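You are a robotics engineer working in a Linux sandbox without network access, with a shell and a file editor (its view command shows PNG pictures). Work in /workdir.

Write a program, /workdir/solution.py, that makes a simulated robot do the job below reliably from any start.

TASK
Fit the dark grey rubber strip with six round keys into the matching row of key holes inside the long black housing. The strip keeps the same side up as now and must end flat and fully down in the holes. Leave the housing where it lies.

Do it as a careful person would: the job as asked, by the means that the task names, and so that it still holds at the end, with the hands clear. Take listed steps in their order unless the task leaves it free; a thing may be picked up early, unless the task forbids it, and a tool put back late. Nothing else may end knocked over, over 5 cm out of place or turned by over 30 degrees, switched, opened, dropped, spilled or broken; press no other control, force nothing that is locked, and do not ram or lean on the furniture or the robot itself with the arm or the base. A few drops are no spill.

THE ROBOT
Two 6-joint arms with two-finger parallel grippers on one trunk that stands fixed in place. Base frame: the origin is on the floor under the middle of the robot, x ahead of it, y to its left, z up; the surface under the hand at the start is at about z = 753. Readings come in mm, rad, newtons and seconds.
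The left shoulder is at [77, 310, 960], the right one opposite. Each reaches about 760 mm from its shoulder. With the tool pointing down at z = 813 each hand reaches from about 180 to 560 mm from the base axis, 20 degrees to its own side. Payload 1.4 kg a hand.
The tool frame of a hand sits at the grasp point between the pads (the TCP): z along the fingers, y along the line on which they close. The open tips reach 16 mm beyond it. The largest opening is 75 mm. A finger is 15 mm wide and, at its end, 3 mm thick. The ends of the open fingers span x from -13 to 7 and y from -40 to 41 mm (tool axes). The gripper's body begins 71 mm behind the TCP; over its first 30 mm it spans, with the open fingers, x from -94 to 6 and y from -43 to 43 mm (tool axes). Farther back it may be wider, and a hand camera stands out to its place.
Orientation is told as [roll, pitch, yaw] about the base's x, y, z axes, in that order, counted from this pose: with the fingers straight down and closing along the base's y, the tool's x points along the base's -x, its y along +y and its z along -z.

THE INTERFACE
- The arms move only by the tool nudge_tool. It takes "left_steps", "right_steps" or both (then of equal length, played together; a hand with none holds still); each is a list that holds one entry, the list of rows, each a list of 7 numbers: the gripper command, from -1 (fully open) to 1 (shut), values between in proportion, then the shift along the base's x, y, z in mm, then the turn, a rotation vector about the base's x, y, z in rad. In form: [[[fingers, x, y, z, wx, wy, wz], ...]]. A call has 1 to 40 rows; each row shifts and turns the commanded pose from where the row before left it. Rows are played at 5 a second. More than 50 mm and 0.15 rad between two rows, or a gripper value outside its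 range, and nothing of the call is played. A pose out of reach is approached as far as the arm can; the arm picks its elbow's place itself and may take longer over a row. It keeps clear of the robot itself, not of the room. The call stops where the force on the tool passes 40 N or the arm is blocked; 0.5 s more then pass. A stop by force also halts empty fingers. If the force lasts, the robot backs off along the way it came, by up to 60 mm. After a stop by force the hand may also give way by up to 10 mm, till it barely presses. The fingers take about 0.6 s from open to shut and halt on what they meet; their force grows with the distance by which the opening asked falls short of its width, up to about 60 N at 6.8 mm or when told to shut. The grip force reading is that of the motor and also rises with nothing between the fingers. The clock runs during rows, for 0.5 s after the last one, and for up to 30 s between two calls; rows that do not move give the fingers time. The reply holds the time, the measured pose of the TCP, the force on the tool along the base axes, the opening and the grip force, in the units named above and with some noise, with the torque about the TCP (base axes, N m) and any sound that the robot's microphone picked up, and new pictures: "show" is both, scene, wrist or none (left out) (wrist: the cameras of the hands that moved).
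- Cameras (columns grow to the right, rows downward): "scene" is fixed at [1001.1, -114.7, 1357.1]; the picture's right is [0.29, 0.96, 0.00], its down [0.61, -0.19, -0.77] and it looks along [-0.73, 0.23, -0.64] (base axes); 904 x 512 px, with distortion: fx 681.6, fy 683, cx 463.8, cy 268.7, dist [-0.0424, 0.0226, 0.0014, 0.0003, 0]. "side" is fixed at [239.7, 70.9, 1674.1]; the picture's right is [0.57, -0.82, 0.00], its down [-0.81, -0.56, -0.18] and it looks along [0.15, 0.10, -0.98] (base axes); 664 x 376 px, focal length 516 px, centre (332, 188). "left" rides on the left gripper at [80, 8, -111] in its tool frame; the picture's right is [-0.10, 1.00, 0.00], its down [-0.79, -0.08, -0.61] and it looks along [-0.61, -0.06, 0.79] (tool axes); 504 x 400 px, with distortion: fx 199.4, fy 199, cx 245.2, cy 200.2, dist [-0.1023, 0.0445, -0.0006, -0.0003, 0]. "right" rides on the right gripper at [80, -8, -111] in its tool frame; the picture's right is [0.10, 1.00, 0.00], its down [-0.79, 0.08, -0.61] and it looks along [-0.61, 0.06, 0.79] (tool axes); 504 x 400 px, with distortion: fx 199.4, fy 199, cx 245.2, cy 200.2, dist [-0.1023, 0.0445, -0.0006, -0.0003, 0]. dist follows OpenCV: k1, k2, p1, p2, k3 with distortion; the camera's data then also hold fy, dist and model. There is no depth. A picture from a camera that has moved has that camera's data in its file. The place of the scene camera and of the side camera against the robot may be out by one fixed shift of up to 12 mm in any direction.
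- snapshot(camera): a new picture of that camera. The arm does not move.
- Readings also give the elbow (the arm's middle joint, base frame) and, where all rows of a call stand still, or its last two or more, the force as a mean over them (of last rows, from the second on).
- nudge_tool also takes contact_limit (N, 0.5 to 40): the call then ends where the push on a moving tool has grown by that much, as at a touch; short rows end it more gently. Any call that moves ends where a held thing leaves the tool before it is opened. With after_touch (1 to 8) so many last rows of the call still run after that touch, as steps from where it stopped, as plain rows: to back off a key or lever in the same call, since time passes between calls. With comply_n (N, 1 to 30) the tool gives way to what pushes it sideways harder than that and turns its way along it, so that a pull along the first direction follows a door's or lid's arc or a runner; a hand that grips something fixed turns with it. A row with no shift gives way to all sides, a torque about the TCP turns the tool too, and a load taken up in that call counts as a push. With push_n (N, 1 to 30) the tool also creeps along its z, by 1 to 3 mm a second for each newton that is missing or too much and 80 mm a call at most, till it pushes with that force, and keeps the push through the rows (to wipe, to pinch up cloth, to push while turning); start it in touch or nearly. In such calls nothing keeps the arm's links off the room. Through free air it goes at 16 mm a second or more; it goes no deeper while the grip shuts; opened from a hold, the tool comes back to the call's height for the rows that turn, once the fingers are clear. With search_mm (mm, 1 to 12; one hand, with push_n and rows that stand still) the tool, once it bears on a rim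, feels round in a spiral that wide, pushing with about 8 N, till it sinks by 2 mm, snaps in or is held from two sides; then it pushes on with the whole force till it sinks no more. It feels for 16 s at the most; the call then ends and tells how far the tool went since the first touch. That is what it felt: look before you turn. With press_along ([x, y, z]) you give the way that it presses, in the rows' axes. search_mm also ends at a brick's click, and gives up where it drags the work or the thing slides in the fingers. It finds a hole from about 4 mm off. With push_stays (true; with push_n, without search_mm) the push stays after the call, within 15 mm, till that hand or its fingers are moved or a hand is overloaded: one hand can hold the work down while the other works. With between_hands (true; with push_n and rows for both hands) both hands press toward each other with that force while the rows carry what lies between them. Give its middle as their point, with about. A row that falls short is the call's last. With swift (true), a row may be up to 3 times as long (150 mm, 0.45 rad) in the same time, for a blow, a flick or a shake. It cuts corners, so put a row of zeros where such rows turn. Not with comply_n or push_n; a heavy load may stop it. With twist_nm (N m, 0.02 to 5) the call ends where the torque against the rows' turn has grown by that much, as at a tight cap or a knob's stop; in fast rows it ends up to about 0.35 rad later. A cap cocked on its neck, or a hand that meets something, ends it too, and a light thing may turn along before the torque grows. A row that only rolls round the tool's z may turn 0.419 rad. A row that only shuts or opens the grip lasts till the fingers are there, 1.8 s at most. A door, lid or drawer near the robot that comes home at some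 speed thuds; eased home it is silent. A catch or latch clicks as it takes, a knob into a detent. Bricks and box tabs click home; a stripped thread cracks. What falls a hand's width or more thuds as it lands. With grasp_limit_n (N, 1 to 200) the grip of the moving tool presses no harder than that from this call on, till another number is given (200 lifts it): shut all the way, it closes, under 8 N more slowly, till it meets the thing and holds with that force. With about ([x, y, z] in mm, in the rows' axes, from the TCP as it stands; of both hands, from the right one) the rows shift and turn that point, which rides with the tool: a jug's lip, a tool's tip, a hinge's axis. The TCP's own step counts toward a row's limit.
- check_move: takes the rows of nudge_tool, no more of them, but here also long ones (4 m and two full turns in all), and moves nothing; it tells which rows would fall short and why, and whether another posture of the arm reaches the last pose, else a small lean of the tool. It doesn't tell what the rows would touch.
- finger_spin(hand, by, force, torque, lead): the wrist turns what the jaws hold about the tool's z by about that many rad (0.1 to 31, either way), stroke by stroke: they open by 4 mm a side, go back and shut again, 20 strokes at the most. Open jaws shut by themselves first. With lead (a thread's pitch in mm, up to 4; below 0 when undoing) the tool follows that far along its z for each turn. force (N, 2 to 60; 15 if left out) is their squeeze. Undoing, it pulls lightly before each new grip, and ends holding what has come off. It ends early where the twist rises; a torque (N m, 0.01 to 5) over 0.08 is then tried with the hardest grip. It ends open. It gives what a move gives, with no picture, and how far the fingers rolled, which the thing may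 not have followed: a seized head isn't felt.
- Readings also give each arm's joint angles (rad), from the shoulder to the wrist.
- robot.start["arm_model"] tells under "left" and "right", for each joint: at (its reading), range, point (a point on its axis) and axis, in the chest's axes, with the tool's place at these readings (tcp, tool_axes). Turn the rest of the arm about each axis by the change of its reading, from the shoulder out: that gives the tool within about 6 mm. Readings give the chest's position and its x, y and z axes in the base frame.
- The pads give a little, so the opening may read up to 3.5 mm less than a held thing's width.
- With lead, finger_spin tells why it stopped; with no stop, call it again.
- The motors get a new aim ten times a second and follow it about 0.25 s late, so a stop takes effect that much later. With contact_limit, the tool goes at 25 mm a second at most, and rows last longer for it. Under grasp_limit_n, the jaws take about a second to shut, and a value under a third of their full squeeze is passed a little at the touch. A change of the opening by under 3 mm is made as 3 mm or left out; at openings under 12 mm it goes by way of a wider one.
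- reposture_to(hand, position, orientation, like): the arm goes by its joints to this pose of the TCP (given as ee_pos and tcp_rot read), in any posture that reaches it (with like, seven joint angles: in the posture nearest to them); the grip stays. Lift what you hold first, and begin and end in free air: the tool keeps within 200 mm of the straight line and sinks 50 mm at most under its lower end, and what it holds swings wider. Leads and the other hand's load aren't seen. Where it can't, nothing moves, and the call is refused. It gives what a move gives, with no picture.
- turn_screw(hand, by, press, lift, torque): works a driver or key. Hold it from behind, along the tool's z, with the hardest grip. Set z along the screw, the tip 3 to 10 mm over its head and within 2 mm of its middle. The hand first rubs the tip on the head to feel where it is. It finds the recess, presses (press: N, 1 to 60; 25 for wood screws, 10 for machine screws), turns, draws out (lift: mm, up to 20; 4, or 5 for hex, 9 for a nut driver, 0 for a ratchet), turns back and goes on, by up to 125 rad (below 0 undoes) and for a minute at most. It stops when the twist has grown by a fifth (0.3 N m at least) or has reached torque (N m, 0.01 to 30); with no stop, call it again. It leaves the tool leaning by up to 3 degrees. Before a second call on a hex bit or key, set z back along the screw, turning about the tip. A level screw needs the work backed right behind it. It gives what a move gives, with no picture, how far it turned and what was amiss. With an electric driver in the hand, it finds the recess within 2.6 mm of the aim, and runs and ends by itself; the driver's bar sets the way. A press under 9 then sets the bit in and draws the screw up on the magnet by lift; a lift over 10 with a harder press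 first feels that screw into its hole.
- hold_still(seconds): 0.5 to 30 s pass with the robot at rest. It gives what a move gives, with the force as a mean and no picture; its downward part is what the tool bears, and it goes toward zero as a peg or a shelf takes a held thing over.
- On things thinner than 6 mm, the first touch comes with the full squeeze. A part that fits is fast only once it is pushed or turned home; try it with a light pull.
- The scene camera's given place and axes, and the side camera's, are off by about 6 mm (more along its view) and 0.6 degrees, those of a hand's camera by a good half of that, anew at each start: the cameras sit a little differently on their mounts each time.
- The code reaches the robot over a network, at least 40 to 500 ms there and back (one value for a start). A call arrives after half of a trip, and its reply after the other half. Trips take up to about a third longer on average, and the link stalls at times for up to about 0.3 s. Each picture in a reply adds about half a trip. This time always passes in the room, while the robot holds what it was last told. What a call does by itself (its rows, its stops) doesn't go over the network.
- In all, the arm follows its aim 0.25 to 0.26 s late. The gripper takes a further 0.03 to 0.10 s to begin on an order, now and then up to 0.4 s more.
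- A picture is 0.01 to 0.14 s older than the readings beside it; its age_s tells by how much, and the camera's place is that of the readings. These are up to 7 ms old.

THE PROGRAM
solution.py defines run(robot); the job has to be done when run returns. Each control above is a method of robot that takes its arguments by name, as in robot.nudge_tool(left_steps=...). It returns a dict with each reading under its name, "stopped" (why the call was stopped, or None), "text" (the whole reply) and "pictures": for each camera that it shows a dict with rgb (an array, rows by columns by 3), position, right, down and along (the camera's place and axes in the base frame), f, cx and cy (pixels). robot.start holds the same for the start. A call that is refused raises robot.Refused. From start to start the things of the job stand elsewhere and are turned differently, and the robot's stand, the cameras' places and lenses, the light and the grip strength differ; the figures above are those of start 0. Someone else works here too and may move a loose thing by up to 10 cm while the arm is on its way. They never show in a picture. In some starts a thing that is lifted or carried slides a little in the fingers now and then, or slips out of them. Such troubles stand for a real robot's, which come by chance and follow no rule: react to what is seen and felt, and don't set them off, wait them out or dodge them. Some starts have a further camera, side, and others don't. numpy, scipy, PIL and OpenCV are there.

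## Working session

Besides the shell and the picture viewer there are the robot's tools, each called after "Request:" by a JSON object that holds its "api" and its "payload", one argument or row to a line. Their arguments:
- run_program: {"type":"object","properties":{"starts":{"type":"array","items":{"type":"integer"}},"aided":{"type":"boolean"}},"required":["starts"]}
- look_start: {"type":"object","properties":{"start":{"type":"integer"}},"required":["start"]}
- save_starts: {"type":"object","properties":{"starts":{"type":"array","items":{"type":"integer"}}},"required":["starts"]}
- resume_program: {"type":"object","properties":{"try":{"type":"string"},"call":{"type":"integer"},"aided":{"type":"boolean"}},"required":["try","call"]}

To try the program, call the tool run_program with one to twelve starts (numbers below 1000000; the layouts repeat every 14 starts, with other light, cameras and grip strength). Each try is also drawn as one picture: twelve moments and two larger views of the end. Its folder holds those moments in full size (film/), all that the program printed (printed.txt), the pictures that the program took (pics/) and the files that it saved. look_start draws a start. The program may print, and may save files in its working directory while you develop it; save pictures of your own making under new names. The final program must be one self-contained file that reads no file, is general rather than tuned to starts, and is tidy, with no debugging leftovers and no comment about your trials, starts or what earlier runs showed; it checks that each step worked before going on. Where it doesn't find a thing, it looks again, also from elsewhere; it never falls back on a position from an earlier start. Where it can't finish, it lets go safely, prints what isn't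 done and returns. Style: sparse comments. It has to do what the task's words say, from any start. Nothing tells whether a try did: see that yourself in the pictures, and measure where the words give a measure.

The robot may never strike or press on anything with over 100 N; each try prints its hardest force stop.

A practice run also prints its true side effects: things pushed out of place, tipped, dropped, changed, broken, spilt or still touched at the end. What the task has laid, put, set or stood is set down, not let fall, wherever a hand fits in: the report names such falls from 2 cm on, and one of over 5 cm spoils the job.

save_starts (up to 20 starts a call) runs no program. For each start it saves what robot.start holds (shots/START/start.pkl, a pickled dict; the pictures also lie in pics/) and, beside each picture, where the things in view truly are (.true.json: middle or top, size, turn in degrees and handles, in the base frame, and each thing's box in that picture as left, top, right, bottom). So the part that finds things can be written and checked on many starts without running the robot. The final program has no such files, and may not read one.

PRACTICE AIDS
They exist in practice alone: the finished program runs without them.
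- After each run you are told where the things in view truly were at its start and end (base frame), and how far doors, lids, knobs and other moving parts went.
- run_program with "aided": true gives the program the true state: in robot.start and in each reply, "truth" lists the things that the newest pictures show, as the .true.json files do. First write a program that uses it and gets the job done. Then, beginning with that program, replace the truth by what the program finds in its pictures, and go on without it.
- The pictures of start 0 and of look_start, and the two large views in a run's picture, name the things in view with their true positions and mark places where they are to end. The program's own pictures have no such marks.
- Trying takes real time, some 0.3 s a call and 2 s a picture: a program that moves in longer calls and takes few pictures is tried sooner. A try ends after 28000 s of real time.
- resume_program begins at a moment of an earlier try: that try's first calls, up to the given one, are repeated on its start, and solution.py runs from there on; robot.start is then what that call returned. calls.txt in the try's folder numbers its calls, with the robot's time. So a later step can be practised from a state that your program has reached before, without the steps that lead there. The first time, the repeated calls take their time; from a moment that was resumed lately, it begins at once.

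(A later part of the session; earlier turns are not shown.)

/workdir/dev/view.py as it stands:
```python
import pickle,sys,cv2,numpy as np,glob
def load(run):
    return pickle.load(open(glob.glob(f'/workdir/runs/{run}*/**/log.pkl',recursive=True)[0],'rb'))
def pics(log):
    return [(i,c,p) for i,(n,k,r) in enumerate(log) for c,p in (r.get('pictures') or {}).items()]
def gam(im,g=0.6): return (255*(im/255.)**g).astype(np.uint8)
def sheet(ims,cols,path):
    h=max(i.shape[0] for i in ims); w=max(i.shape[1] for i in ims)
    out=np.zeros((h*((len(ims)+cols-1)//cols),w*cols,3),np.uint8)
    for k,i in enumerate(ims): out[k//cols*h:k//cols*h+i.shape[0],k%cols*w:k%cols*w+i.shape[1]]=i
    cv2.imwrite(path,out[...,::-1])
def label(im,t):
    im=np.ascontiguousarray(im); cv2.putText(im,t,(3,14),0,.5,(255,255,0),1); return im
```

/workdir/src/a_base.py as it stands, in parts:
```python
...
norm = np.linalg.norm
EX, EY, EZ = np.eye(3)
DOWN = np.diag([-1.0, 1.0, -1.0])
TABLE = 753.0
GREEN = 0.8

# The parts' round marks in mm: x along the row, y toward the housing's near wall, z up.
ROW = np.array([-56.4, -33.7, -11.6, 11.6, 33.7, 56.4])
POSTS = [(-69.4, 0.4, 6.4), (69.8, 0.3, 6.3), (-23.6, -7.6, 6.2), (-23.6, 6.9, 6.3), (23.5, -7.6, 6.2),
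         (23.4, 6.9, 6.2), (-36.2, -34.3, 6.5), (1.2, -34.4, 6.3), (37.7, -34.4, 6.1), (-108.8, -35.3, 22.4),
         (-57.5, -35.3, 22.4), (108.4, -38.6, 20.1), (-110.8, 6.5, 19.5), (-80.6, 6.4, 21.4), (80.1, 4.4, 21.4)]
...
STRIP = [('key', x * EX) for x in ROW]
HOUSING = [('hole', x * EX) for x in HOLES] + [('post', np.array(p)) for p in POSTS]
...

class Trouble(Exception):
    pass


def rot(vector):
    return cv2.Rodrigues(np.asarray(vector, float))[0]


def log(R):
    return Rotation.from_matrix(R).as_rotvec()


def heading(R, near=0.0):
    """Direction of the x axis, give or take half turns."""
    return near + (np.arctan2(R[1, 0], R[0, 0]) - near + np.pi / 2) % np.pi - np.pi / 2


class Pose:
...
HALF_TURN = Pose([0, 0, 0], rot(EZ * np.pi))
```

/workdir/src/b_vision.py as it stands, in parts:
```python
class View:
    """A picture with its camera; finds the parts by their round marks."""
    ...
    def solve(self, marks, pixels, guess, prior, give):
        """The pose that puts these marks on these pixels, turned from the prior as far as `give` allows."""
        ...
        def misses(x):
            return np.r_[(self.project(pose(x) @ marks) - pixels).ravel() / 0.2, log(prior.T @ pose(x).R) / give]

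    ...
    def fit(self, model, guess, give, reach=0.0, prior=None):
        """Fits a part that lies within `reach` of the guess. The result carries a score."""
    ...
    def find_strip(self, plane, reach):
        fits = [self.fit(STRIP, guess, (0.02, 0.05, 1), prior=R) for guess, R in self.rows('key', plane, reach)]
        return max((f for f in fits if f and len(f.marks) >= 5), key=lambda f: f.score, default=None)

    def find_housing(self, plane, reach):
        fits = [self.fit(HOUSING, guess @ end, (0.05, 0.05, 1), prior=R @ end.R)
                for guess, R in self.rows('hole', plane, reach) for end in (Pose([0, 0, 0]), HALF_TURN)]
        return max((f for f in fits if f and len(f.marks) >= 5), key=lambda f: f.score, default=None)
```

View /tmp/a.png

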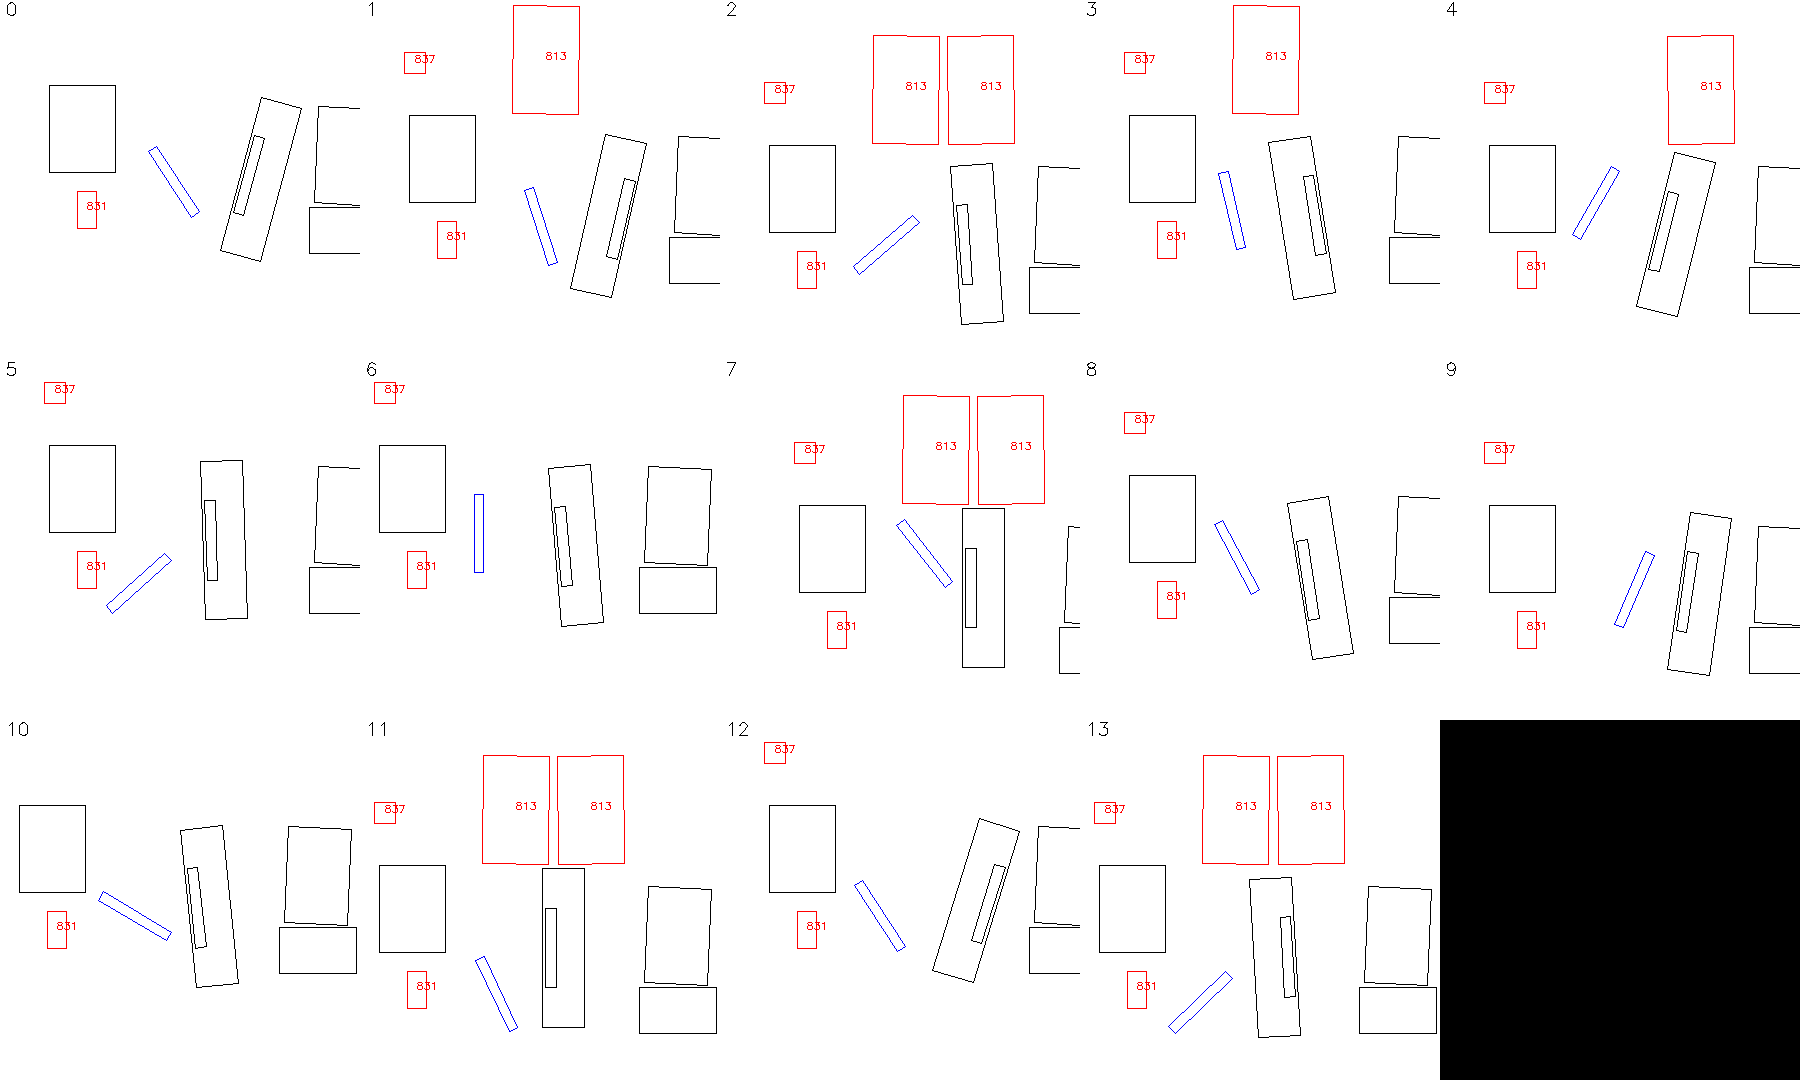

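```bash
cd /workdir/src && cat > c_arm.py <<'EOF'

class Arm:
    """One arm. Its poses are levelled by the housing's floor, and its joints' friction is allowed for."""
    JOINTS = [0, 1, 3, 4, 5, 6]

    def __init__(self, robot, side):
        self.robot, self.side = robot, side
        start, joints = robot.start, self.JOINTS
        model = start['arm_model'][side]
        chest = Pose(start['chest position'], Rotation.from_matrix(np.array(start['chest axes']).T).as_matrix())
        self.at, self.limits = np.array(model['at'])[joints], np.array(model['range'])[joints]
        self.points = chest @ np.array(model['point'])[joints]
        self.axes = np.array(model['axis'])[joints] @ chest.R.T
        self.axes /= norm(self.axes, axis=1)[:, None]
        self.tool = chest @ Pose(model['tcp'], Rotation.from_matrix(np.array(model['tool_axes']).T).as_matrix())
        self.band = np.array([3.8, 13.0, 9.0, 5.5, 2.5, 6.5]) / 1000
        self.bias, self.way = np.zeros(6), np.zeros(6)
        self.lean = np.eye(3)
        self.tip = np.array([7.0, 0.0, 16.0])
        self.levelled = self.calibrated = False
        self.read(start)
        self.grip = 1 - self.opening / 37.5
        self.aim = self.raw

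    def fk(self, q):
        link, axes, points = Pose([0, 0, 0]), [], []
        for axis, point, angle in zip(self.axes, self.points, q - self.at):
            axes.append(link.R @ axis)
            points.append(link @ point)
            turn = rot(axis * angle)
            link = link @ Pose(point - turn @ point, turn)
        tool = link @ self.tool
        return tool, np.vstack([np.cross(axes, tool.p - points).T, np.transpose(axes)])

    def ik(self, raw, q=None):
        q = self.q if q is None else q
        weight = np.array([1, 1, 1, 200, 200, 200.0])
        for _ in range(30):
            tool, J = self.fk(q)
            miss = np.r_[raw.p - tool.p, log(raw.R @ tool.R.T)] * weight
            if norm(miss) < 0.01:
                break
            J = J * weight[:, None]
            step = J.T @ np.linalg.solve(J @ J.T + 10 * np.eye(6), miss)
            q = np.clip(q + step * min(1, 0.4 / np.abs(step).max()), *self.limits.T)
        return q, norm(miss) < 0.5

    def swing(self, p):
        away = p - self.points[0]
        return rot(EZ * np.arctan2(away[1], away[0]))

    def skew(self, p):
        return self.swing(p) @ self.lean @ self.swing(p).T

    def unlevelled(self, pose):
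        return Pose(pose.p, self.skew(pose.p).T @ pose.R)

    @property
    def pose(self):
        return Pose(self.raw.p, self.skew(self.raw.p) @ self.raw.R)

    def level(self, flat):
        """Takes a pose that truly lies flat as the measure of the readings' lean; gives it corrected."""
        before, swing = self.pose, self.swing(self.raw.p)
        self.lean = swing.T @ rot(np.cross(flat.R[:, 2], EZ)) @ swing @ self.lean
        self.levelled = True
        return self.pose @ before.inv @ flat

    def reaches(self, pose, bend=0.45):
        q, ok = self.ik(self.unlevelled(pose))
        return ok and q[2] > bend and np.all(np.abs(q - self.limits.mean(1)) < np.ptp(self.limits, axis=1) / 2 - 0.04)

    def read(self, reply):
        side = self.side
        self.raw = Pose(reply[side + '_ee_pos'], Rotation.from_euler('xyz', reply[side + '_tcp_rot']).as_matrix() @ DOWN)
        self.opening = reply[side + '_opening']
        self.q = self.ik(self.raw, np.array(reply[side + '_joint angles'])[self.JOINTS])[0]

    def send(self, aim, step=30.0, rest=0, **options):
        """Takes the command in a straight line to this aim."""
        shift, turn = aim.p - self.aim.p, log(aim.R @ self.aim.R.T)
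        n = int(max(1, np.ceil(norm(shift) / step), np.ceil(norm(turn) / min(0.13, step / 150))))
        grip = float(np.clip(self.grip, -1, 1))
        rows = [[grip, *map(float, shift / n), *map(float, turn / n)]] * n + [[grip] + [0.0] * 6] * rest
        for i in range(0, len(rows), 40):
            reply = self.robot.nudge_tool(**{self.side + '_steps': [rows[i:i + 40]]}, **options)
            self.read(reply)
            if reply['stopped'] or 'out of reach' in reply['text']:
                self.aim = self.raw
                raise Setback('the %s arm was stopped' % self.side)
        self.aim = aim
        return reply

    def move(self, pose, step=30.0, free=True):
        """Moves the tool itself to this pose: each joint is commanded past its goal by its friction band."""
        raw = self.unlevelled(pose)
        goal, ok = self.ik(raw)
        if not ok:
            raise Setback('a pose is out of reach')
        back = log(self.raw.R @ raw.R.T)
        share = min(1.0, 15 / max(norm(raw.p - self.raw.p), 200 * norm(back), 1e-6))
        last_leg = goal - self.ik(Pose(raw.p + (self.raw.p - raw.p) * share, rot(back * share) @ raw.R), goal)[0]
        way = np.sign(last_leg) * (np.abs(last_leg) > [0.0005, 0.001, 0.001, 0.002, 0.0015, 0.003])
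        lag = np.clip(self.ik(self.aim)[0] - self.q, self.bias - self.band, self.bias + self.band)
        lead = np.where(way != 0, self.bias + way * self.band, lag)
        self.send(self.fk(np.clip(goal + lead, *self.limits.T))[0], step)
        if free:
            miss = np.clip(goal - self.q, -0.01, 0.01) * (way != 0)
            turned = way * self.way < 0
            self.band = np.clip(self.band + 0.3 * turned * way * miss, 0.001, 0.03)
            self.bias = np.clip(self.bias + np.where(turned, 0.3, 0.5) * miss, -0.03, 0.03)
        self.way = np.where(way != 0, way, self.way)

    def shift(self, vector, step=30.0):
        """Shifts the command alone."""
        self.send(self.aim + self.skew(self.raw.p).T @ vector, step)

    def touch(self, depth):
        """Goes down in short steps till the tool no longer follows."""
        heights = [self.raw.p[2]]
        for _ in range(int(depth / 2) + 4):
            self.send(self.aim + -2 * EZ)
            heights.append(self.raw.p[2])
            if len(heights) > 4 and heights[-5] - heights[-1] < 2.5 and heights[-3] - heights[-1] < 0.9:
                say('touch', np.diff(heights))
                return
        raise Setback('nothing was touched')

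    def fingers(self, opening, rest=3, **options):
        self.grip = 1 - opening / 37.5
        self.send(self.aim, rest=rest, **options)

    def look(self):
        picture = self.send(self.aim, show='wrist')['pictures'][self.side]
        return View(picture, self.pose @ self.raw.inv)

EOF
python - <<'EOF'
s=open('/workdir/src/a_base.py').read()
s=s.replace('''class Trouble(Exception):
    pass
''','''class Setback(Exception):
    """A step did not work; the job is taken up again from what is seen."""
''')
open('/workdir/src/a_base.py','w').write(s)
EOF
cat > /workdir/dev/devtools.py <<'EOF'

import pickle, traceback
np.set_printoptions(precision=2, suppress=True, linewidth=220)
LOG = []; TXT = []
def say(*a): TXT.append(f'[{len(LOG)-1}] ' + ' '.join(str(np.round(x, 2)) if isinstance(x, (float, np.floating)) else str(x) for x in a))
def eul(R): return np.degrees(Rotation.from_matrix(R).as_euler('xyz'))
def ps(P): return None if P is None else f'{P.p} {eul(P.R)}' + (f' n={len(P.marks)}/{len(P.misses)} rms={np.sqrt((P.misses[P.misses<.8]**2).mean()):.2f}' if hasattr(P, 'marks') else '')
def true(name='silicone key strip'):
    for n, k, r in LOG[::-1]:
        for t in r.get('truth') or []:
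            if t['name'] == name: return t
def tru():
    s, h = true(), true('key holes')
    return '' if not s or not h else f"T {s['centre']} {s['yaw']} {s['tilt']} {s['foot_top_z']} H {h['top'][:2]} {h['yaw']}"
class Spy:
    def __init__(s, robot):
        s.r = robot; s.start = robot.start; s.Refused = robot.Refused; LOG.clear(); TXT.clear(); LOG.append(('start', {}, dict(robot.start)))
    def __getattr__(s, name):
        def f(**kw):
            r = getattr(s.r, name)(**kw); LOG.append((name, kw, dict(r)))
            if r.get('stopped'): say('STOPPED', r['stopped'][:150])
            for line in r['text'].split('\n'):
                if any(w in line for w in ('short', 'sound', 'heard', 'thud', 'click', 'reach')): say('TEXT', line[:200])
            return r
        return f
_run = run
def run(robot):
    try: _run(Spy(robot))
    except Exception: say(traceback.format_exc()); print('CRASH')
    finally:
        for n, k, r in LOG:
            r['pictures'] = {c: dict(p, rgb=cv2.imencode('.png', np.asarray(p['rgb']))[1]) for c, p in (r.get('pictures') or {}).items()}
        pickle.dump(LOG, open('log.pkl', 'wb')); open('log.txt', 'w').write('\n'.join(TXT) + '\n')
EOF
cd ../dev; python - <<'EOF'
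s=open('view.py').read()
s=s.replace("""    return pickle.load(open(glob.glob(f'/workdir/runs/{run}*/**/log.pkl',recursive=True)[0],'rb'))""","""    L=pickle.load(open(glob.glob(f'/workdir/runs/{run}*/**/log.pkl',recursive=True)[0],'rb'))
    for n,k,r in L:
        for p in (r.get('pictures') or {}).values():
            if p['rgb'].ndim<3: p['rgb']=cv2.imdecode(p['rgb'],1)
    return L""")
open('view.py','w').write(s)
EOF
cat > x1.py <<'EOF'

RING = 8.5
def hold(arm, tilt, lift=4.0):
    hand = rot(-EY * tilt) @ DOWN
    return Pose(np.array([-4, 0, lift - RING]) - hand @ arm.tip, hand).inv
def flat(pose, near=0.0):
    return Pose(pose.p, rot(EZ * heading(pose.R, near)))
def on_table(view, pose, z):
    eye = view.pose.p
    return Pose(eye + (pose.p - eye) * (eye[2] - z) / (eye[2] - pose.p[2]), rot(EZ * np.arctan2(pose.R[1, 0], pose.R[0, 0])))
def see_strip(arm, guess):
    v = arm.look()
    s = v.fit(STRIP, flat(guess), (0.02, 0.05, 1), 10)
    if not s or len(s.marks) < 5: s = v.find_strip(Pose(guess.p), 160)
    say('strip', ps(s), 'in tool', ps(arm.pose.inv @ s))
    return flat(s)
def rel_look(arm, held, housing):
    v = arm.look()
    s = v.fit(STRIP, arm.pose @ held, (0.003, 0.1, 0.05), 6)
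    h = v.fit(HOUSING, housing, (0.007, 0.007, 0.01), 8)
    rel = h.inv @ s
    if rel.R[0, 0] < 0: rel = rel @ HALF_TURN
    say('rel', ps(rel), '| H', ps(h), '| s', (arm.pose.inv @ s).p, len(s.marks), tru())
    return s, h, rel
def run(robot):
    arms = {s: Arm(robot, s) for s in ('left', 'right')}
    v = View(robot.start['pictures']['scene']); pl = Pose([430, 20, 761])
    strip = on_table(v, v.find_strip(pl, (220, 280)), 761.5); housing = on_table(v, v.find_housing(pl, (220, 280)), 760)
    best = None
    for tilt in np.radians([8, 12, 16, 20, 25, 30]):
        for arm in arms.values():
            if not best and all(arm.reaches(flat(x) @ hold(arm, tilt).inv, 0.7) for x in (strip, housing)): best = arm, tilt
    arm, tilt = best; say(arm.side, np.degrees(tilt))
    other = arms['left' if arm.side == 'right' else 'right']
    other.move(Pose([260, 400 if other.side == 'left' else -400, 980], DOWN))
    arm.grip = 0.1
    arm.move(flat(housing) @ hold(arm, tilt).inv + 100 * EZ)
    housing = arm.look().find_housing(Pose(housing.p), 130); say('housing', ps(housing))
    housing = arm.level(housing)
    arm.move(flat(housing) @ hold(arm, tilt).inv + 55 * EZ)
    housing = arm.look().fit(HOUSING, housing, (0.05, 0.05, 0.05), 12); say('housing', ps(housing))
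    housing = arm.level(housing); say('lean', eul(arm.lean))
    arm.move(flat(housing) @ hold(arm, tilt).inv + 90 * EZ)
    for height in (90, 30, 10):
        arm.move(strip @ hold(arm, tilt).inv + height * EZ) if height < 90 else arm.move(flat(strip) @ hold(arm, tilt).inv + height * EZ)
        strip = see_strip(arm, strip)
    arm.touch(25)
    strip = see_strip(arm, strip)
    arm.tip = arm.tip + arm.pose.R[2] * (strip.p[2] - RING - (arm.pose @ arm.tip)[2]); say('tip', arm.tip)
    for k in range(5):
        arm.move(strip @ hold(arm, tilt).inv, free=k > 0)
        strip = see_strip(arm, strip)
        miss = strip.inv @ (arm.pose @ hold(arm, tilt)).p; say('miss', miss)
        if abs(miss[2]) < .7 and abs(miss[1]) < 1.5: break
    arm.fingers(0, rest=8, grasp_limit_n=10); say('opening', arm.opening)
    held = arm.pose.inv @ strip
    held = Pose(held.p, hold(arm, tilt).R)
    arm.move(arm.pose + 40 * EZ, step=12)
    s = arm.look().fit(STRIP, arm.pose @ held, (0.003, 0.1, 0.05), 8); held = arm.pose.inv @ s; say('held', ps(held), tru())
    SEAT = 3.7
    end = Pose([0, 0, 0]) if housing.R[0, 0] > 0 else HALF_TURN
    def place(x, y, z, **kw):
        arm.move(housing @ Pose([x, y, z]) @ end @ held.inv, **kw)
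    place(0, 25 * housing.R[1, 1], SEAT + 38, step=20)
    s, housing, rel = rel_look(arm, held, housing); held = arm.pose.inv @ s
    for z, tol in ((35, 3), (18, 1.0), (9, .7)):
        for k in range(5):
            place(0, 0, SEAT + z, step=10)
            s, housing, rel = rel_look(arm, held, housing); held = arm.pose.inv @ s
            if max(norm((rel @ (x * EX) - x * EX)[:2]) for x in (-56, 56)) < tol: break
    for k in range(4):
        place(0, 0, SEAT - 2, step=4, free=False)
        s, housing, rel = rel_look(arm, held, housing); held = arm.pose.inv @ s
    robot.snapshot(camera='scene')
    arm.fingers(20); say('opening', arm.opening)
    s, housing, rel = rel_look(arm, held, housing)
    for z in (20, 30):
        arm.move(arm.pose + z * EZ, step=6, free=False)
        s, housing, rel = rel_look(arm, arm.pose.inv @ s, housing)
EOF
cat > mk.sh <<'EOF'
#!/bin/bash
cd /workdir; cat src/a_base.py src/b_vision.py src/c_arm.py "$@" dev/devtools.py > solution.py; python -c "import ast;ast.parse(open('/workdir/solution.py').read())"
EOF
chmod +x mk.sh; ./mk.sh dev/x1.py
```

```text
(no output)
```

Request:
{"api": "run_program", "payload": {
  "starts": [11,2,1],
  "aided": true
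}}

```text
start 11: the program ran to its end; ended at 19 s after 10 calls; force stops 0; side effects: none; picture: runs/013_start11/film.png
truly, at the start (base frame, mm): silicone key strip middle [343.0, 102.0, 757.0], turned 25.0 degrees; key holes top [420.0, 12.0, 755.0], turned 0.0 degrees; inspection stamp middle [350.0, 235.0, 792.0], turned 0.0 degrees; lot card middle [316.0, -200.0, 761.0], turned -90.0 degrees; ink pad middle [485.0, 242.0, 761.0], turned -90.0 degrees; panel housing middle [420.0, -9.0, 768.0], turned 0.0 degrees; key strip tray middle [440.0, -200.0, 771.0], turned -92.0 degrees; tester mains plug middle [645.0, 288.0, 819.0], turned 0.0 degrees; circuit board middle [364.0, -357.0, 793.0], turned -135.0 degrees; circuit board middle [379.0, -349.0, 766.0], turned -105.0 degrees; circuit board middle [411.0, -346.0, 765.0], turned -149.0 degrees; circuit board middle [366.0, -376.0, 783.0], turned -93.0 degrees; circuit board middle [423.0, -354.0, 784.0], turned -115.0 degrees; circuit board middle [446.0, -351.0, 772.0], turned 94.0 degrees; circuit board middle [393.0, -399.0, 774.0], turned -126.0 degrees; green tested bin middle [650.0, 70.0, 783.0], turned -91.0 degrees
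truly, at the end (base frame, mm): silicone key strip middle [417.0, 64.0, 757.0], turned 17.0 degrees; key holes top [420.0, 12.0, 755.0], turned 0.0 degrees; inspection stamp middle [350.0, 235.0, 792.0], turned 0.0 degrees; panel housing middle [420.0, -9.0, 768.0], turned 0.0 degrees; ink pad middle [485.0, 242.0, 761.0], turned -90.0 degrees; circuit board middle [364.0, -357.0, 793.0], turned -135.0 degrees; circuit board middle [366.0, -376.0, 783.0], turned -93.0 degrees; circuit board middle [393.0, -399.0, 774.0], turned -126.0 degrees; circuit board middle [379.0, -349.0, 766.0], turned -105.0 degrees; circuit board middle [402.0, -423.0, 776.0], turned -39.0 degrees; circuit board middle [423.0, -354.0, 784.0], turned -115.0 degrees; circuit board middle [428.0, -419.0, 774.0], turned -139.0 degrees; circuit board middle [411.0, -346.0, 765.0], turned -149.0 degrees; circuit board middle [451.0, -425.0, 776.0], turned -115.0 degrees; circuit board middle [446.0, -351.0, 772.0], turned 94.0 degrees; circuit board middle [478.0, -426.0, 777.0], turned -142.0 degrees
CRASH

start 2: the program ran to its end; ended at 17 s after 10 calls; force stops 0; side effects: none; picture: runs/013_start2/film.png
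truly, at the start (base frame, mm): silicone key strip middle [392.0, 53.0, 757.0], turned -49.0 degrees; key holes top [392.0, -78.0, 755.0], turned 4.0 degrees; inspection stamp middle [350.0, 185.0, 792.0], turned 0.0 degrees; ink pad middle [485.0, 192.0, 761.0], turned -90.0 degrees; panel housing middle [394.0, -99.0, 768.0], turned 4.0 degrees; lot card middle [316.0, -250.0, 761.0], turned -90.0 degrees; key strip tray middle [440.0, -250.0, 771.0], turned -92.0 degrees; circuit board middle [364.0, -407.0, 793.0], turned -135.0 degrees; circuit board middle [411.0, -396.0, 765.0], turned -149.0 degrees; circuit board middle [379.0, -399.0, 766.0], turned -105.0 degrees; circuit board middle [366.0, -426.0, 783.0], turned -93.0 degrees; circuit board middle [423.0, -404.0, 784.0], turned -115.0 degrees; circuit board middle [446.0, -401.0, 772.0], turned 94.0 degrees; green tested bin middle [650.0, 20.0, 783.0], turned -91.0 degrees; circuit board middle [651.0, 20.0, 762.0], turned -3.0 degrees; circuit board middle [393.0, -449.0, 774.0], turned -126.0 degrees
truly, at the end (base frame, mm): silicone key strip middle [461.0, 45.0, 757.0], turned -51.0 degrees; key holes top [392.0, -78.0, 755.0], turned 4.0 degrees; inspection stamp middle [350.0, 185.0, 792.0], turned 0.0 degrees; ink pad middle [485.0, 192.0, 761.0], turned -90.0 degrees; panel housing middle [394.0, -99.0, 768.0], turned 4.0 degrees; circuit board middle [364.0, -407.0, 793.0], turned -135.0 degrees; circuit board middle [366.0, -426.0, 783.0], turned -93.0 degrees; circuit board middle [379.0, -399.0, 766.0], turned -105.0 degrees; circuit board middle [393.0, -449.0, 774.0], turned -126.0 degrees; circuit board middle [423.0, -404.0, 784.0], turned -115.0 degrees; circuit board middle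 [411.0, -396.0, 765.0], turned -149.0 degrees; circuit board middle [402.0, -473.0, 776.0], turned -39.0 degrees; circuit board middle [428.0, -469.0, 774.0], turned -139.0 degrees; green tested bin middle [650.0, 20.0, 783.0], turned -91.0 degrees; lot card middle [316.0, -250.0, 761.0], turned -90.0 degrees; circuit board middle [651.0, 20.0, 762.0], turned -3.0 degrees
CRASH

start 1: the program ran to its end; ended at 16 s after 10 calls; force stops 0; side effects: none; picture: runs/013_start1/film.png
truly, at the start (base frame, mm): silicone key strip middle [423.0, 28.0, 757.0], turned 18.0 degrees; key holes top [435.0, -105.0, 755.0], turned 167.0 degrees; lot card middle [366.0, -250.0, 761.0], turned -90.0 degrees; panel housing middle [440.0, -84.0, 768.0], turned 167.0 degrees; key strip tray middle [490.0, -250.0, 771.0], turned -92.0 degrees; inspection stamp middle [400.0, 185.0, 792.0], turned 0.0 degrees; circuit board middle [414.0, -407.0, 793.0], turned -135.0 degrees; circuit board middle [461.0, -396.0, 765.0], turned -149.0 degrees; circuit board middle [429.0, -399.0, 766.0], turned -105.0 degrees; circuit board middle [473.0, -404.0, 784.0], turned -115.0 degrees; circuit board middle [416.0, -426.0, 783.0], turned -93.0 degrees; circuit board middle [496.0, -401.0, 772.0], turned 94.0 degrees; circuit board middle [443.0, -449.0, 774.0], turned -126.0 degrees; circuit board middle [549.0, -396.0, 771.0], turned -84.0 degrees; circuit board middle [478.0, -469.0, 774.0], turned -139.0 degrees; ink pad middle [535.0, 192.0, 761.0], turned -90.0 degrees
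truly, at the end (base frame, mm): silicone key strip middle [498.0, 19.0, 757.0], turned 12.0 degrees; key holes top [435.0, -105.0, 755.0], turned 167.0 degrees; panel housing middle [440.0, -84.0, 768.0], turned 167.0 degrees; inspection stamp middle [400.0, 185.0, 792.0], turned 0.0 degrees; ink pad middle [535.0, 192.0, 761.0], turned -90.0 degrees; green tested bin middle [700.0, 20.0, 783.0], turned -91.0 degrees; circuit board middle [701.0, 20.0, 762.0], turned -3.0 degrees; key strip tray middle [490.0, -250.0, 771.0], turned -92.0 degrees; lot card middle [366.0, -250.0, 761.0], turned -90.0 degrees; red reject bin middle [700.0, -105.0, 783.0], turned -89.0 degrees; circuit board middle [699.0, -106.0, 762.0], turned 3.0 degrees; tester mains plug middle [695.0, 238.0, 819.0], turned 0.0 degrees; tester mains cord middle [775.0, 27.0, 766.0]; circuit board middle [496.0, -401.0, 772.0], turned 94.0 degrees; circuit board middle [461.0, -396.0, 765.0], turned -149.0 degrees; circuit board middle [429.0, -399.0, 766.0], turned -105.0 degrees
CRASH
```

```bash
cd /workdir/runs; for s in 11 2 1; do cat 013_start$s/log.txt | cut -c1-220; done
```

```text
[0] left 8.0
[3] housing [412.89  -4.2  765.7 ] [-4.14 -0.12 -2.76] n=16/16 rms=0.18
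[5] housing [413.46   1.96 767.03] [-0.6  -0.78 -2.82] n=15/15 rms=0.27
[5] lean [3.32 3.47 0.07]
[8] strip [337.25  95.86 764.53] [ 0.03 -1.95 23.03] n=6/6 rms=0.07 in tool [26.88 -1.86 98.96] [-179.74   -6.28 -178.12]
[10] Traceback (most recent call last):
  File "solution.py", line 433, in run
    try: _run(Spy(robot))
         ~~~~^^^^^^^^^^^^
  File "solution.py", line 372, in run
    strip = see_strip(arm, strip)
  File "solution.py", line 341, in see_strip
    say('strip', ps(s), 'in tool', ps(arm.pose.inv @ s))
                                      ~~~~~~~~~~~~~^~~
  File "solution.py", line 52, in __matmul__
    return np.asarray(other, float) @ self.R.T + self.p
           ~~~~~~~~~~~~~~~~~~~~~~~~~^~~~~~~~~~
ValueError: matmul: Input operand 0 does not have enough dimensions (has 0, gufunc core with signature (n?,k),(k,m?)->(n?,m?) requires 1)

[0] left 8.0
[3] housing [387.05 -94.   770.4 ] [-2.31 -1.56  5.52] n=13/13 rms=0.18
[5] housing [382.17 -91.95 771.28] [0.14 0.23 5.53] n=16/16 rms=0.25
[5] lean [0.17 2.54 0.01]
[8] strip [385.25  51.84 767.38] [ -0.    -0.18 -47.86] n=6/6 rms=0.12 in tool [ 8.2  -4.04 94.37] [180.    -7.57 179.  ]
[10] Traceback (most recent call last):
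  File "solution.py", line 433, in run
    try: _run(Spy(robot))
         ~~~~^^^^^^^^^^^^
  File "solution.py", line 372, in run
    strip = see_strip(arm, strip)
  File "solution.py", line 341, in see_strip
    say('strip', ps(s), 'in tool', ps(arm.pose.inv @ s))
                                      ~~~~~~~~~~~~~^~~
  File "solution.py", line 52, in __matmul__
    return np.asarray(other, float) @ self.R.T + self.p
           ~~~~~~~~~~~~~~~~~~~~~~~~~^~~~~~~~~~
ValueError: matmul: Input operand 0 does not have enough dimensions (has 0, gufunc core with signature (n?,k),(k,m?)->(n?,m?) requires 1)

[0] right 8.0
[3] housing [ 434.89 -107.85  753.45] [  0.99  -0.85 173.95] n=17/17 rms=0.17
[5] housing [ 437.57 -105.4   754.49] [ -0.23  -0.31 173.93] n=16/16 rms=0.20
[5] lean [ 0.   -1.38  0.  ]
[8] strip [430.47  28.6  754.72] [ 0.   -1.86 24.39] n=6/6 rms=0.08 in tool [  5.62   3.52 112.3 ] [-178.92   -6.67  173.59]
[10] Traceback (most recent call last):
  File "solution.py", line 433, in run
    try: _run(Spy(robot))
         ~~~~^^^^^^^^^^^^
  File "solution.py", line 372, in run
    strip = see_strip(arm, strip)
  File "solution.py", line 341, in see_strip
    say('strip', ps(s), 'in tool', ps(arm.pose.inv @ s))
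                                      ~~~~~~~~~~~~~^~~
  File "solution.py", line 52, in __matmul__
    return np.asarray(other, float) @ self.R.T + self.p
           ~~~~~~~~~~~~~~~~~~~~~~~~~^~~~~~~~~~
ValueError: matmul: Input operand 0 does not have enough dimensions (has 0, gufunc core with signature (n?,k),(k,m?)->(n?,m?) requires 1)
```

```bash
cd /workdir/dev; python -c "
from view import *
ims=[]
for s in (11,2,1):
    P=pics(load(f'013_start{s}/'[:-1] if s!=1 else '013_start1/'))
    ims+=[label(gam(p['rgb']),f'{s} {i}') for i,c,p in P][-2:]
sheet([ims[k] for k in (0,2,4,1,3,5)],3,'/tmp/a.png')
" || sed -n 1,8p view.py
```

```text
import pickle,sys,cv2,numpy as np,glob
def load(run):
    L=pickle.load(open(glob.glob(f'/workdir/runs/{run}*/**/log.pkl',recursive=True)[0],'rb'))
    for n,k,r in L:
        for p in (r.get('pictures') or {}).values():
            if p['rgb'].ndim<3: p['rgb']=cv2.imdecode(p['rgb'],1)
    return L
def pics(log):Traceback (most recent call last):
  File "<string>", line 5, in <module>
    P=pics(load(f'013_start{s}/'[:-1] if s!=1 else '013_start1/'))
           ~~~~^^^^^^^^^^^^^^^^^^^^^^^^^^^^^^^^^^^^^^^^^^^^^^^^^^
  File "/workdir/dev/view.py", line 3, in load
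    L=pickle.load(open(glob.glob(f'/workdir/runs/{run}*/**/log.pkl',recursive=True)[0],'rb'))
                       ~~~~~~~~~~~~~~~~~~~~~~~~~~~~~~~~~~~~~~~~~~~~~~~~~~~~~~~~~~~~^^^
IndexError: list index out of range
```

View /tmp/a.png

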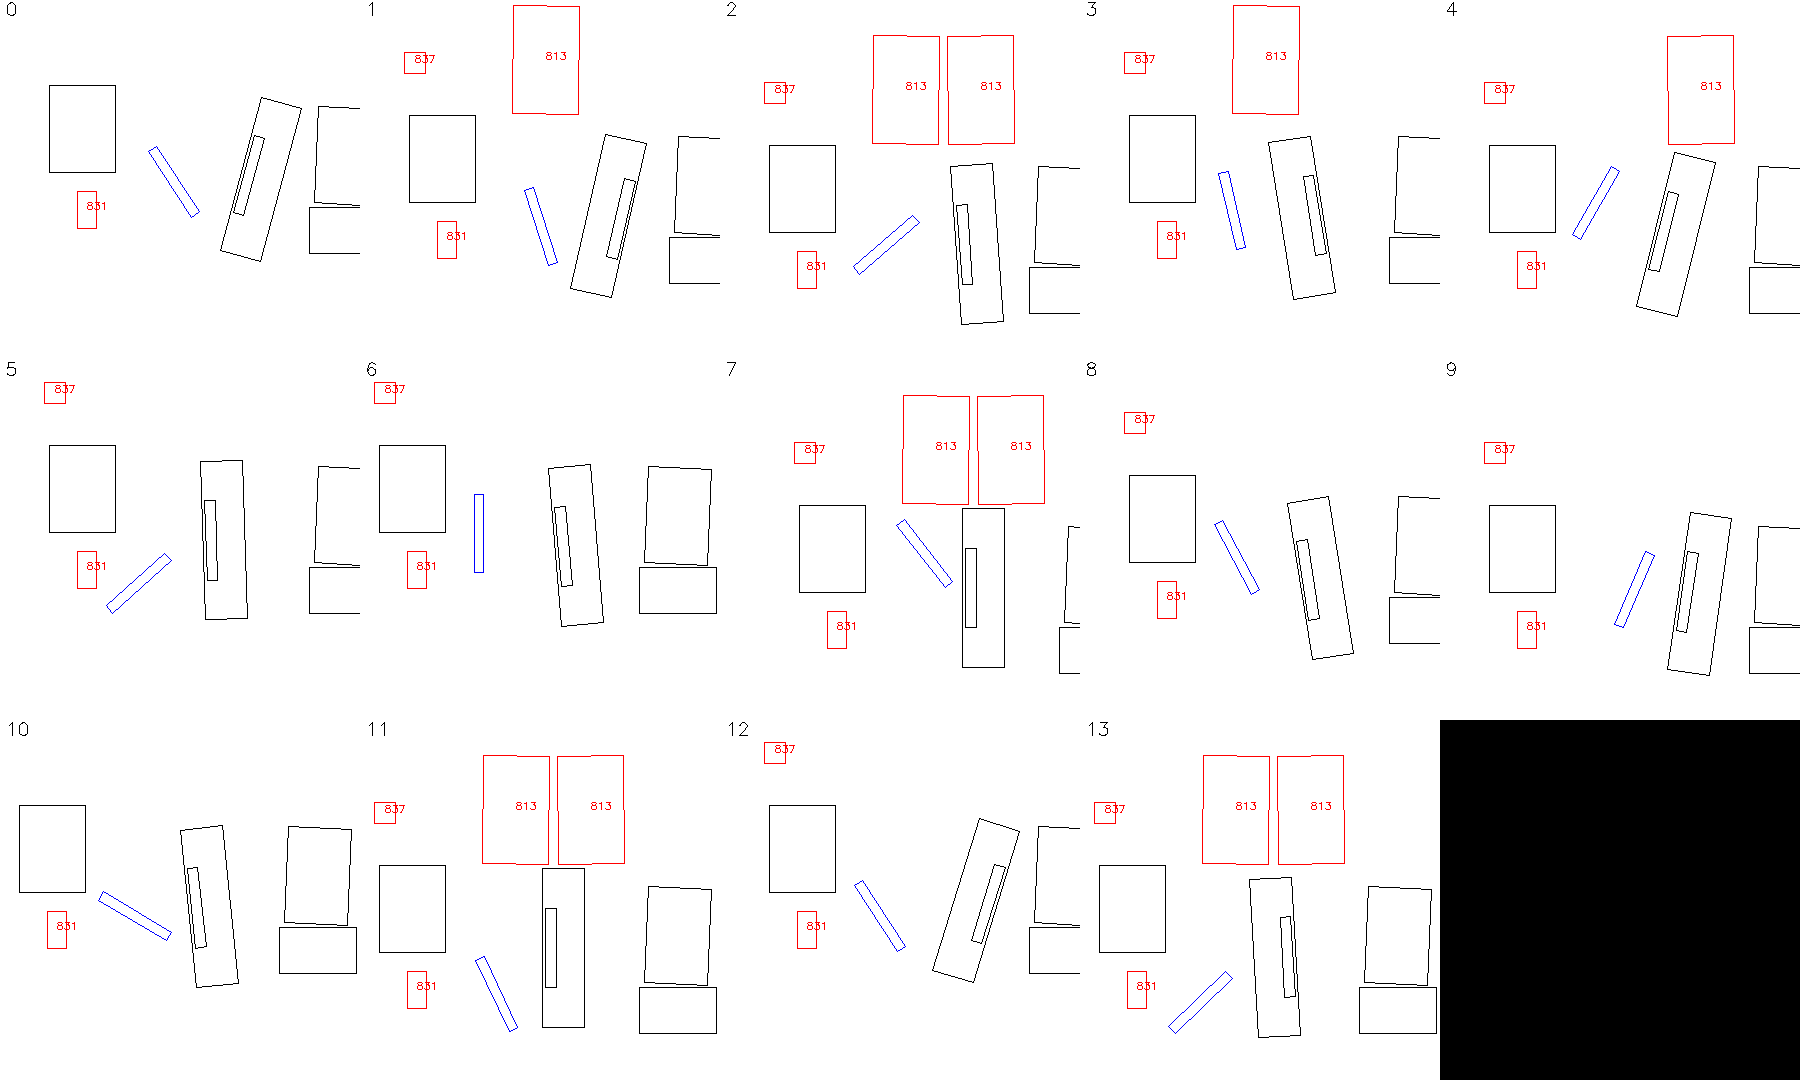

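```bash
cd /workdir/dev; python - <<'EOF'
s=open('view.py').read()
s=s.replace("glob.glob(f'/workdir/runs/{run}*/**/log.pkl',recursive=True)[0]","(glob.glob(f'/workdir/runs/{run}/log.pkl') or glob.glob(f'/workdir/runs/{run}*/log.pkl'))[0]")
open('view.py','w').write(s)
EOF
python -c "
from view import *
ims=[]
for s in (11,2,1):
    P=pics(load(f'013_start{s}'))
    ims+=[label(gam(p['rgb']),f'{s} {i}') for i,c,p in P][-1:]
sheet(ims,3,'/tmp/a.png')
"
```

```text
(no output)
```

View /tmp/a.png

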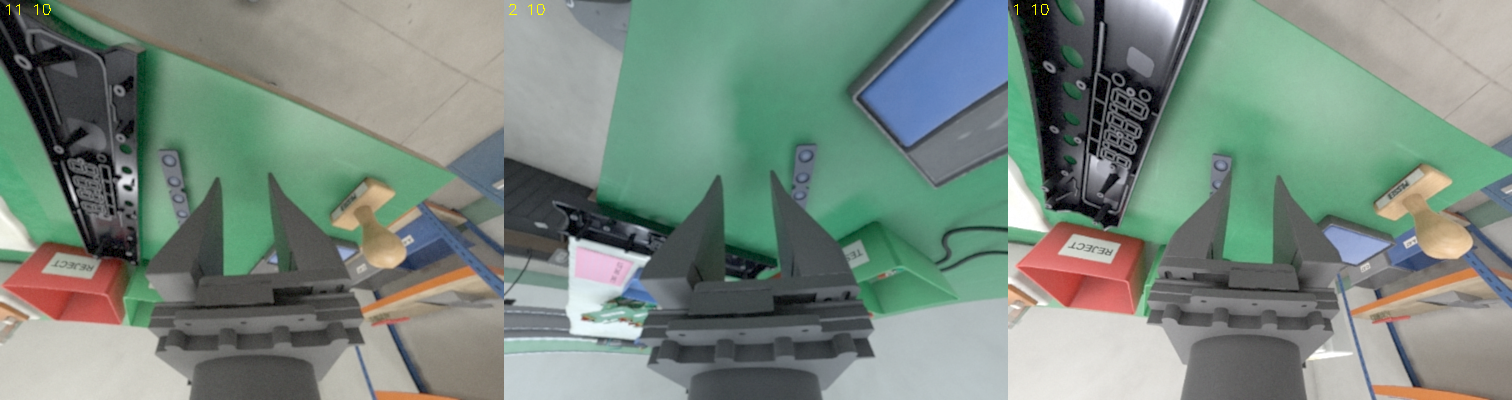

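```bash
cd /workdir/src && cat > d_job.py <<'EOF'

def flat(pose):
    return Pose(pose.p, rot(EZ * heading(pose.R)))


def offset(strip):
    """How far the worse of the end keys is from its hole, for a strip given in the row's axes."""
    return max(norm((strip @ (x * EX) - x * EX)[:2]) for x in ROW[[0, -1]])


class Job:
    def __init__(self, robot):
        self.robot = robot
        self.arms = [Arm(robot, 'left'), Arm(robot, 'right')]
        self.arm = None
        self.housing = None
        self.held = None

    def park(self, arm):
        place = Pose([260, 400 if arm.side == 'left' else -400, 980], DOWN)
        if norm(arm.pose.p - place.p) > 30:
            arm.rise(HIGH)
            arm.move(place)

    def use(self, arm):
        for other in self.arms:
            if other is not arm:
                self.park(other)
        self.arm = arm

    def fixed_views(self):
        for name in ('side', 'scene'):
            if name in self.robot.start['pictures']:
                yield View(self.robot.snapshot(camera=name)['pictures'][name])

    def views(self):
        if self.arm:
            yield self.arm.look()
        yield from self.fixed_views()
        for arm in self.arms:
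            self.park(arm)
        yield from self.fixed_views()
        for k, x, y in [(0, 430, 90), (1, 430, -70), (1, 490, -10), (0, 490, 160), (0, 360, 20), (1, 370, -150)]:
            self.use(self.arms[k])
            self.arm.move(self.arm.nearest(Pose([x, y, 900], rot(-EY * 0.2) @ DOWN)))
            yield self.arm.look()

    def locate(self, name, find, height):
        for view in self.views():
            pose = find(view, Pose([430, 20, height]), (240, 300))
            if pose:
                eye = view.pose.p
                say('located', name, ps(pose), eye)
                return Pose(eye + (pose.p - eye) * (eye[2] - height) / (eye[2] - pose.p[2]),
                            rot(EZ * np.arctan2(pose.R[1, 0], pose.R[0, 0])))
        raise Setback('the %s was not found' % name)

    def choose(self, strip):
        """The arm and the forward tilt of its fingers that reach both the strip and the holes."""
        for tilt in np.radians([8, 12, 16, 20, 25, 30]):
            for arm in sorted(self.arms, key=lambda a: a is not self.arm):
                if all(arm.reaches(flat(x) @ arm.hold(tilt).inv, 0.65) for x in (strip, self.housing)):
                    return arm, tilt
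        raise Setback('no arm reaches')

    def see_housing(self, view, guess):
        housing = view.fit(HOUSING, guess, (0.05, 0.05, 0.05), 15)
        if not housing or len(housing.marks) < 10:
            housing = view.find_housing(Pose(guess.p), 150)
        say('housing', ps(housing))
        if not housing:
            raise Setback('the housing is not where it was seen')
        return housing

    def measure_housing(self, tilt):
        arm, housing = self.arm, self.housing
        arm.grip = 0.1
        for height in (100, 55):
            arm.move(arm.nearest(flat(housing) @ arm.hold(tilt).inv + height * EZ))
            housing = arm.level(self.see_housing(arm.look(), housing))
        arm.housing = self.housing = housing
        say('lean', eul(arm.lean))
        arm.rise(HIGH)

    def see_strip(self, guess, reach):
        view = self.arm.look()
        strip = view.fit(STRIP, guess, (0.02, 0.05, 1), 10)
        if not strip or len(strip.marks) < 5:
            strip = view.find_strip(Pose(guess.p), reach + 70)
        say('strip', ps(strip), tru())
        if not strip or norm((strip.p - guess.p)[:2]) > reach:
            raise Setback('the strip is not where it was seen')
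        return Pose(strip.p, rot(EZ * heading(strip.R, heading(guess.R))))

    def pick(self, strip, tilt):
        arm, strip = self.arm, flat(strip)
        arm.grip = 0.1
        for height, reach in ((95, 45), (35, 12), (10, 6)):
            arm.move(strip @ arm.hold(tilt).inv + height * EZ)
            strip = self.see_strip(strip, reach)
        if not arm.calibrated:
            arm.touch(25)
            strip = self.see_strip(strip, 6)
            arm.tip = arm.tip + arm.pose.R[2] * (strip.p[2] - RING - (arm.pose @ arm.tip)[2])
            arm.calibrated = True
            say('tip', arm.tip)
        for k in range(8):
            arm.move(strip @ arm.hold(tilt).inv, free=k > 0)
            strip = self.see_strip(strip, 6)
            miss = strip.inv @ (arm.pose @ arm.hold(tilt)).p
            say('miss', miss)
            if np.all(np.abs(miss) < [3, 1.5, 0.6]):
                break
        self.held = Pose(arm.pose.inv @ strip.p, arm.hold(tilt).R)
        arm.fingers(0, rest=8, grasp_limit_n=10)
        say('opening', arm.opening)
        arm.move(arm.pose + 40 * EZ, step=12)
        self.check_grip(arm.look())

    def check_grip(self, view):
        arm = self.arm
        strip = view.fit(STRIP, arm.pose @ self.held, (0.003, 0.1, 0.05), 8)
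        say('held', ps(strip and arm.pose.inv @ strip), arm.opening, strip and len(strip.marks), tru())
        if not strip or arm.opening < 12:
            self.held = None
            raise Setback('the strip is not in the hand')
        self.held = arm.pose.inv @ strip
        return strip

    def compare(self, view, strip):
        arm = self.arm
        housing = view.fit(HOUSING, arm.housing, (0.007, 0.007, 0.01), 8)
        arm.housing = housing
        rel = flat_end(housing).inv @ strip
        say('   rel', ps(rel), 'off', offset(rel), '| H', ps(housing))
        return rel

    def observe(self):
        view = self.arm.look()
        return self.compare(view, self.check_grip(view))

    def place(self, point, **options):
        self.arm.move(flat_end(self.arm.housing) @ Pose(point) @ self.held.inv, **options)

    def insert(self):
        arm = self.arm
        self.place([0, 25, SEAT + 38], step=20)
        self.observe()
        for height, tolerance in ((35, 3), (18, 1.0), (9, 0.7)):
            for _ in range(5):
                self.place([0, 0, SEAT + height], step=10)
                if offset(self.observe()) < tolerance:
                    break
        for _ in range(3):
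            self.place([0, 0, SEAT - 2], step=4, free=False)
            self.observe()
        arm.fingers(20)
        say('opening', arm.opening)
        strip = arm.pose @ self.held
        for z in (0, 20, 30):
            if z:
                arm.move(arm.pose + z * EZ, step=6, free=False)
            view = arm.look()
            strip = view.fit(STRIP, strip, (0.003, 0.1, 0.05), 8)
            self.compare(view, strip)
            say(tru())

    def attempt(self):
        self.housing = self.housing or self.locate('housing', View.find_housing, TABLE + 7)
        strip = self.locate('strip', View.find_strip, TABLE + RING)
        arm, tilt = self.choose(strip)
        say(arm.side, np.degrees(tilt))
        self.use(arm)
        if not arm.housing:
            self.measure_housing(tilt)
        self.pick(strip, tilt)
        self.insert()


def flat_end(housing):
    return housing if housing.R[0, 0] > 0 else housing @ HALF_TURN


def run(robot):
    job = Job(robot)
    for _ in range(4):
        try:
            job.attempt()
            return
        except Setback as setback:
            say('SETBACK', setback)
            job.arm.fingers(34)
            job.arm.rise(HIGH)
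EOF
python - <<'EOF'
s=open('/workdir/src/c_arm.py').read()
s=s.replace("        self.levelled = self.calibrated = False\n","        self.housing, self.calibrated = None, False\n").replace("        self.levelled = True\n","")
s=s.replace('''    def read(self, reply):''','''    def nearest(self, pose):
        """This pose, drawn toward the shoulder till it is within reach."""
        for _ in range(30):
            if self.reaches(pose):
                break
            pose = pose + self.swing(pose.p) @ (-8 * EX)
        return pose

    def hold(self, tilt):
        """Where the strip should lie in the tool frame: the fingertips end just under its plate."""
        hand = rot(-EY * tilt) @ DOWN
        return Pose(np.array([-4, 0, LIFT - RING]) - hand @ self.tip, hand).inv

    def read(self, reply):''')
s=s.replace('''    def touch(self, depth):''','''    def rise(self, height):
        if self.raw.p[2] < height - 10:
            self.move(self.nearest(self.pose + (height - self.raw.p[2]) * EZ), free=False)

    def touch(self, depth):''')
open('/workdir/src/c_arm.py','w').write(s)
s=open('/workdir/src/a_base.py').read()
s=s.replace("GREEN = 0.8\n","GREEN = 0.8\nHIGH = TABLE + 110\nRING = 8.5\nLIFT = 4.0\nSEAT = 3.7\n")
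open('/workdir/src/a_base.py','w').write(s)
s=open('/workdir/src/b_vision.py').read()
s=s.replace('''(Pose([0, 0, 0]), HALF_TURN)]
        return max((f for f in fits if f and len(f.marks) >= 5)''','''(Pose([0, 0, 0]), HALF_TURN)]
        return max((f for f in fits if f and len(f.marks) >= 11)''')
open('/workdir/src/b_vision.py','w').write(s)
EOF
../dev/mk.sh src/d_job.py
```

```text
(no output)
```

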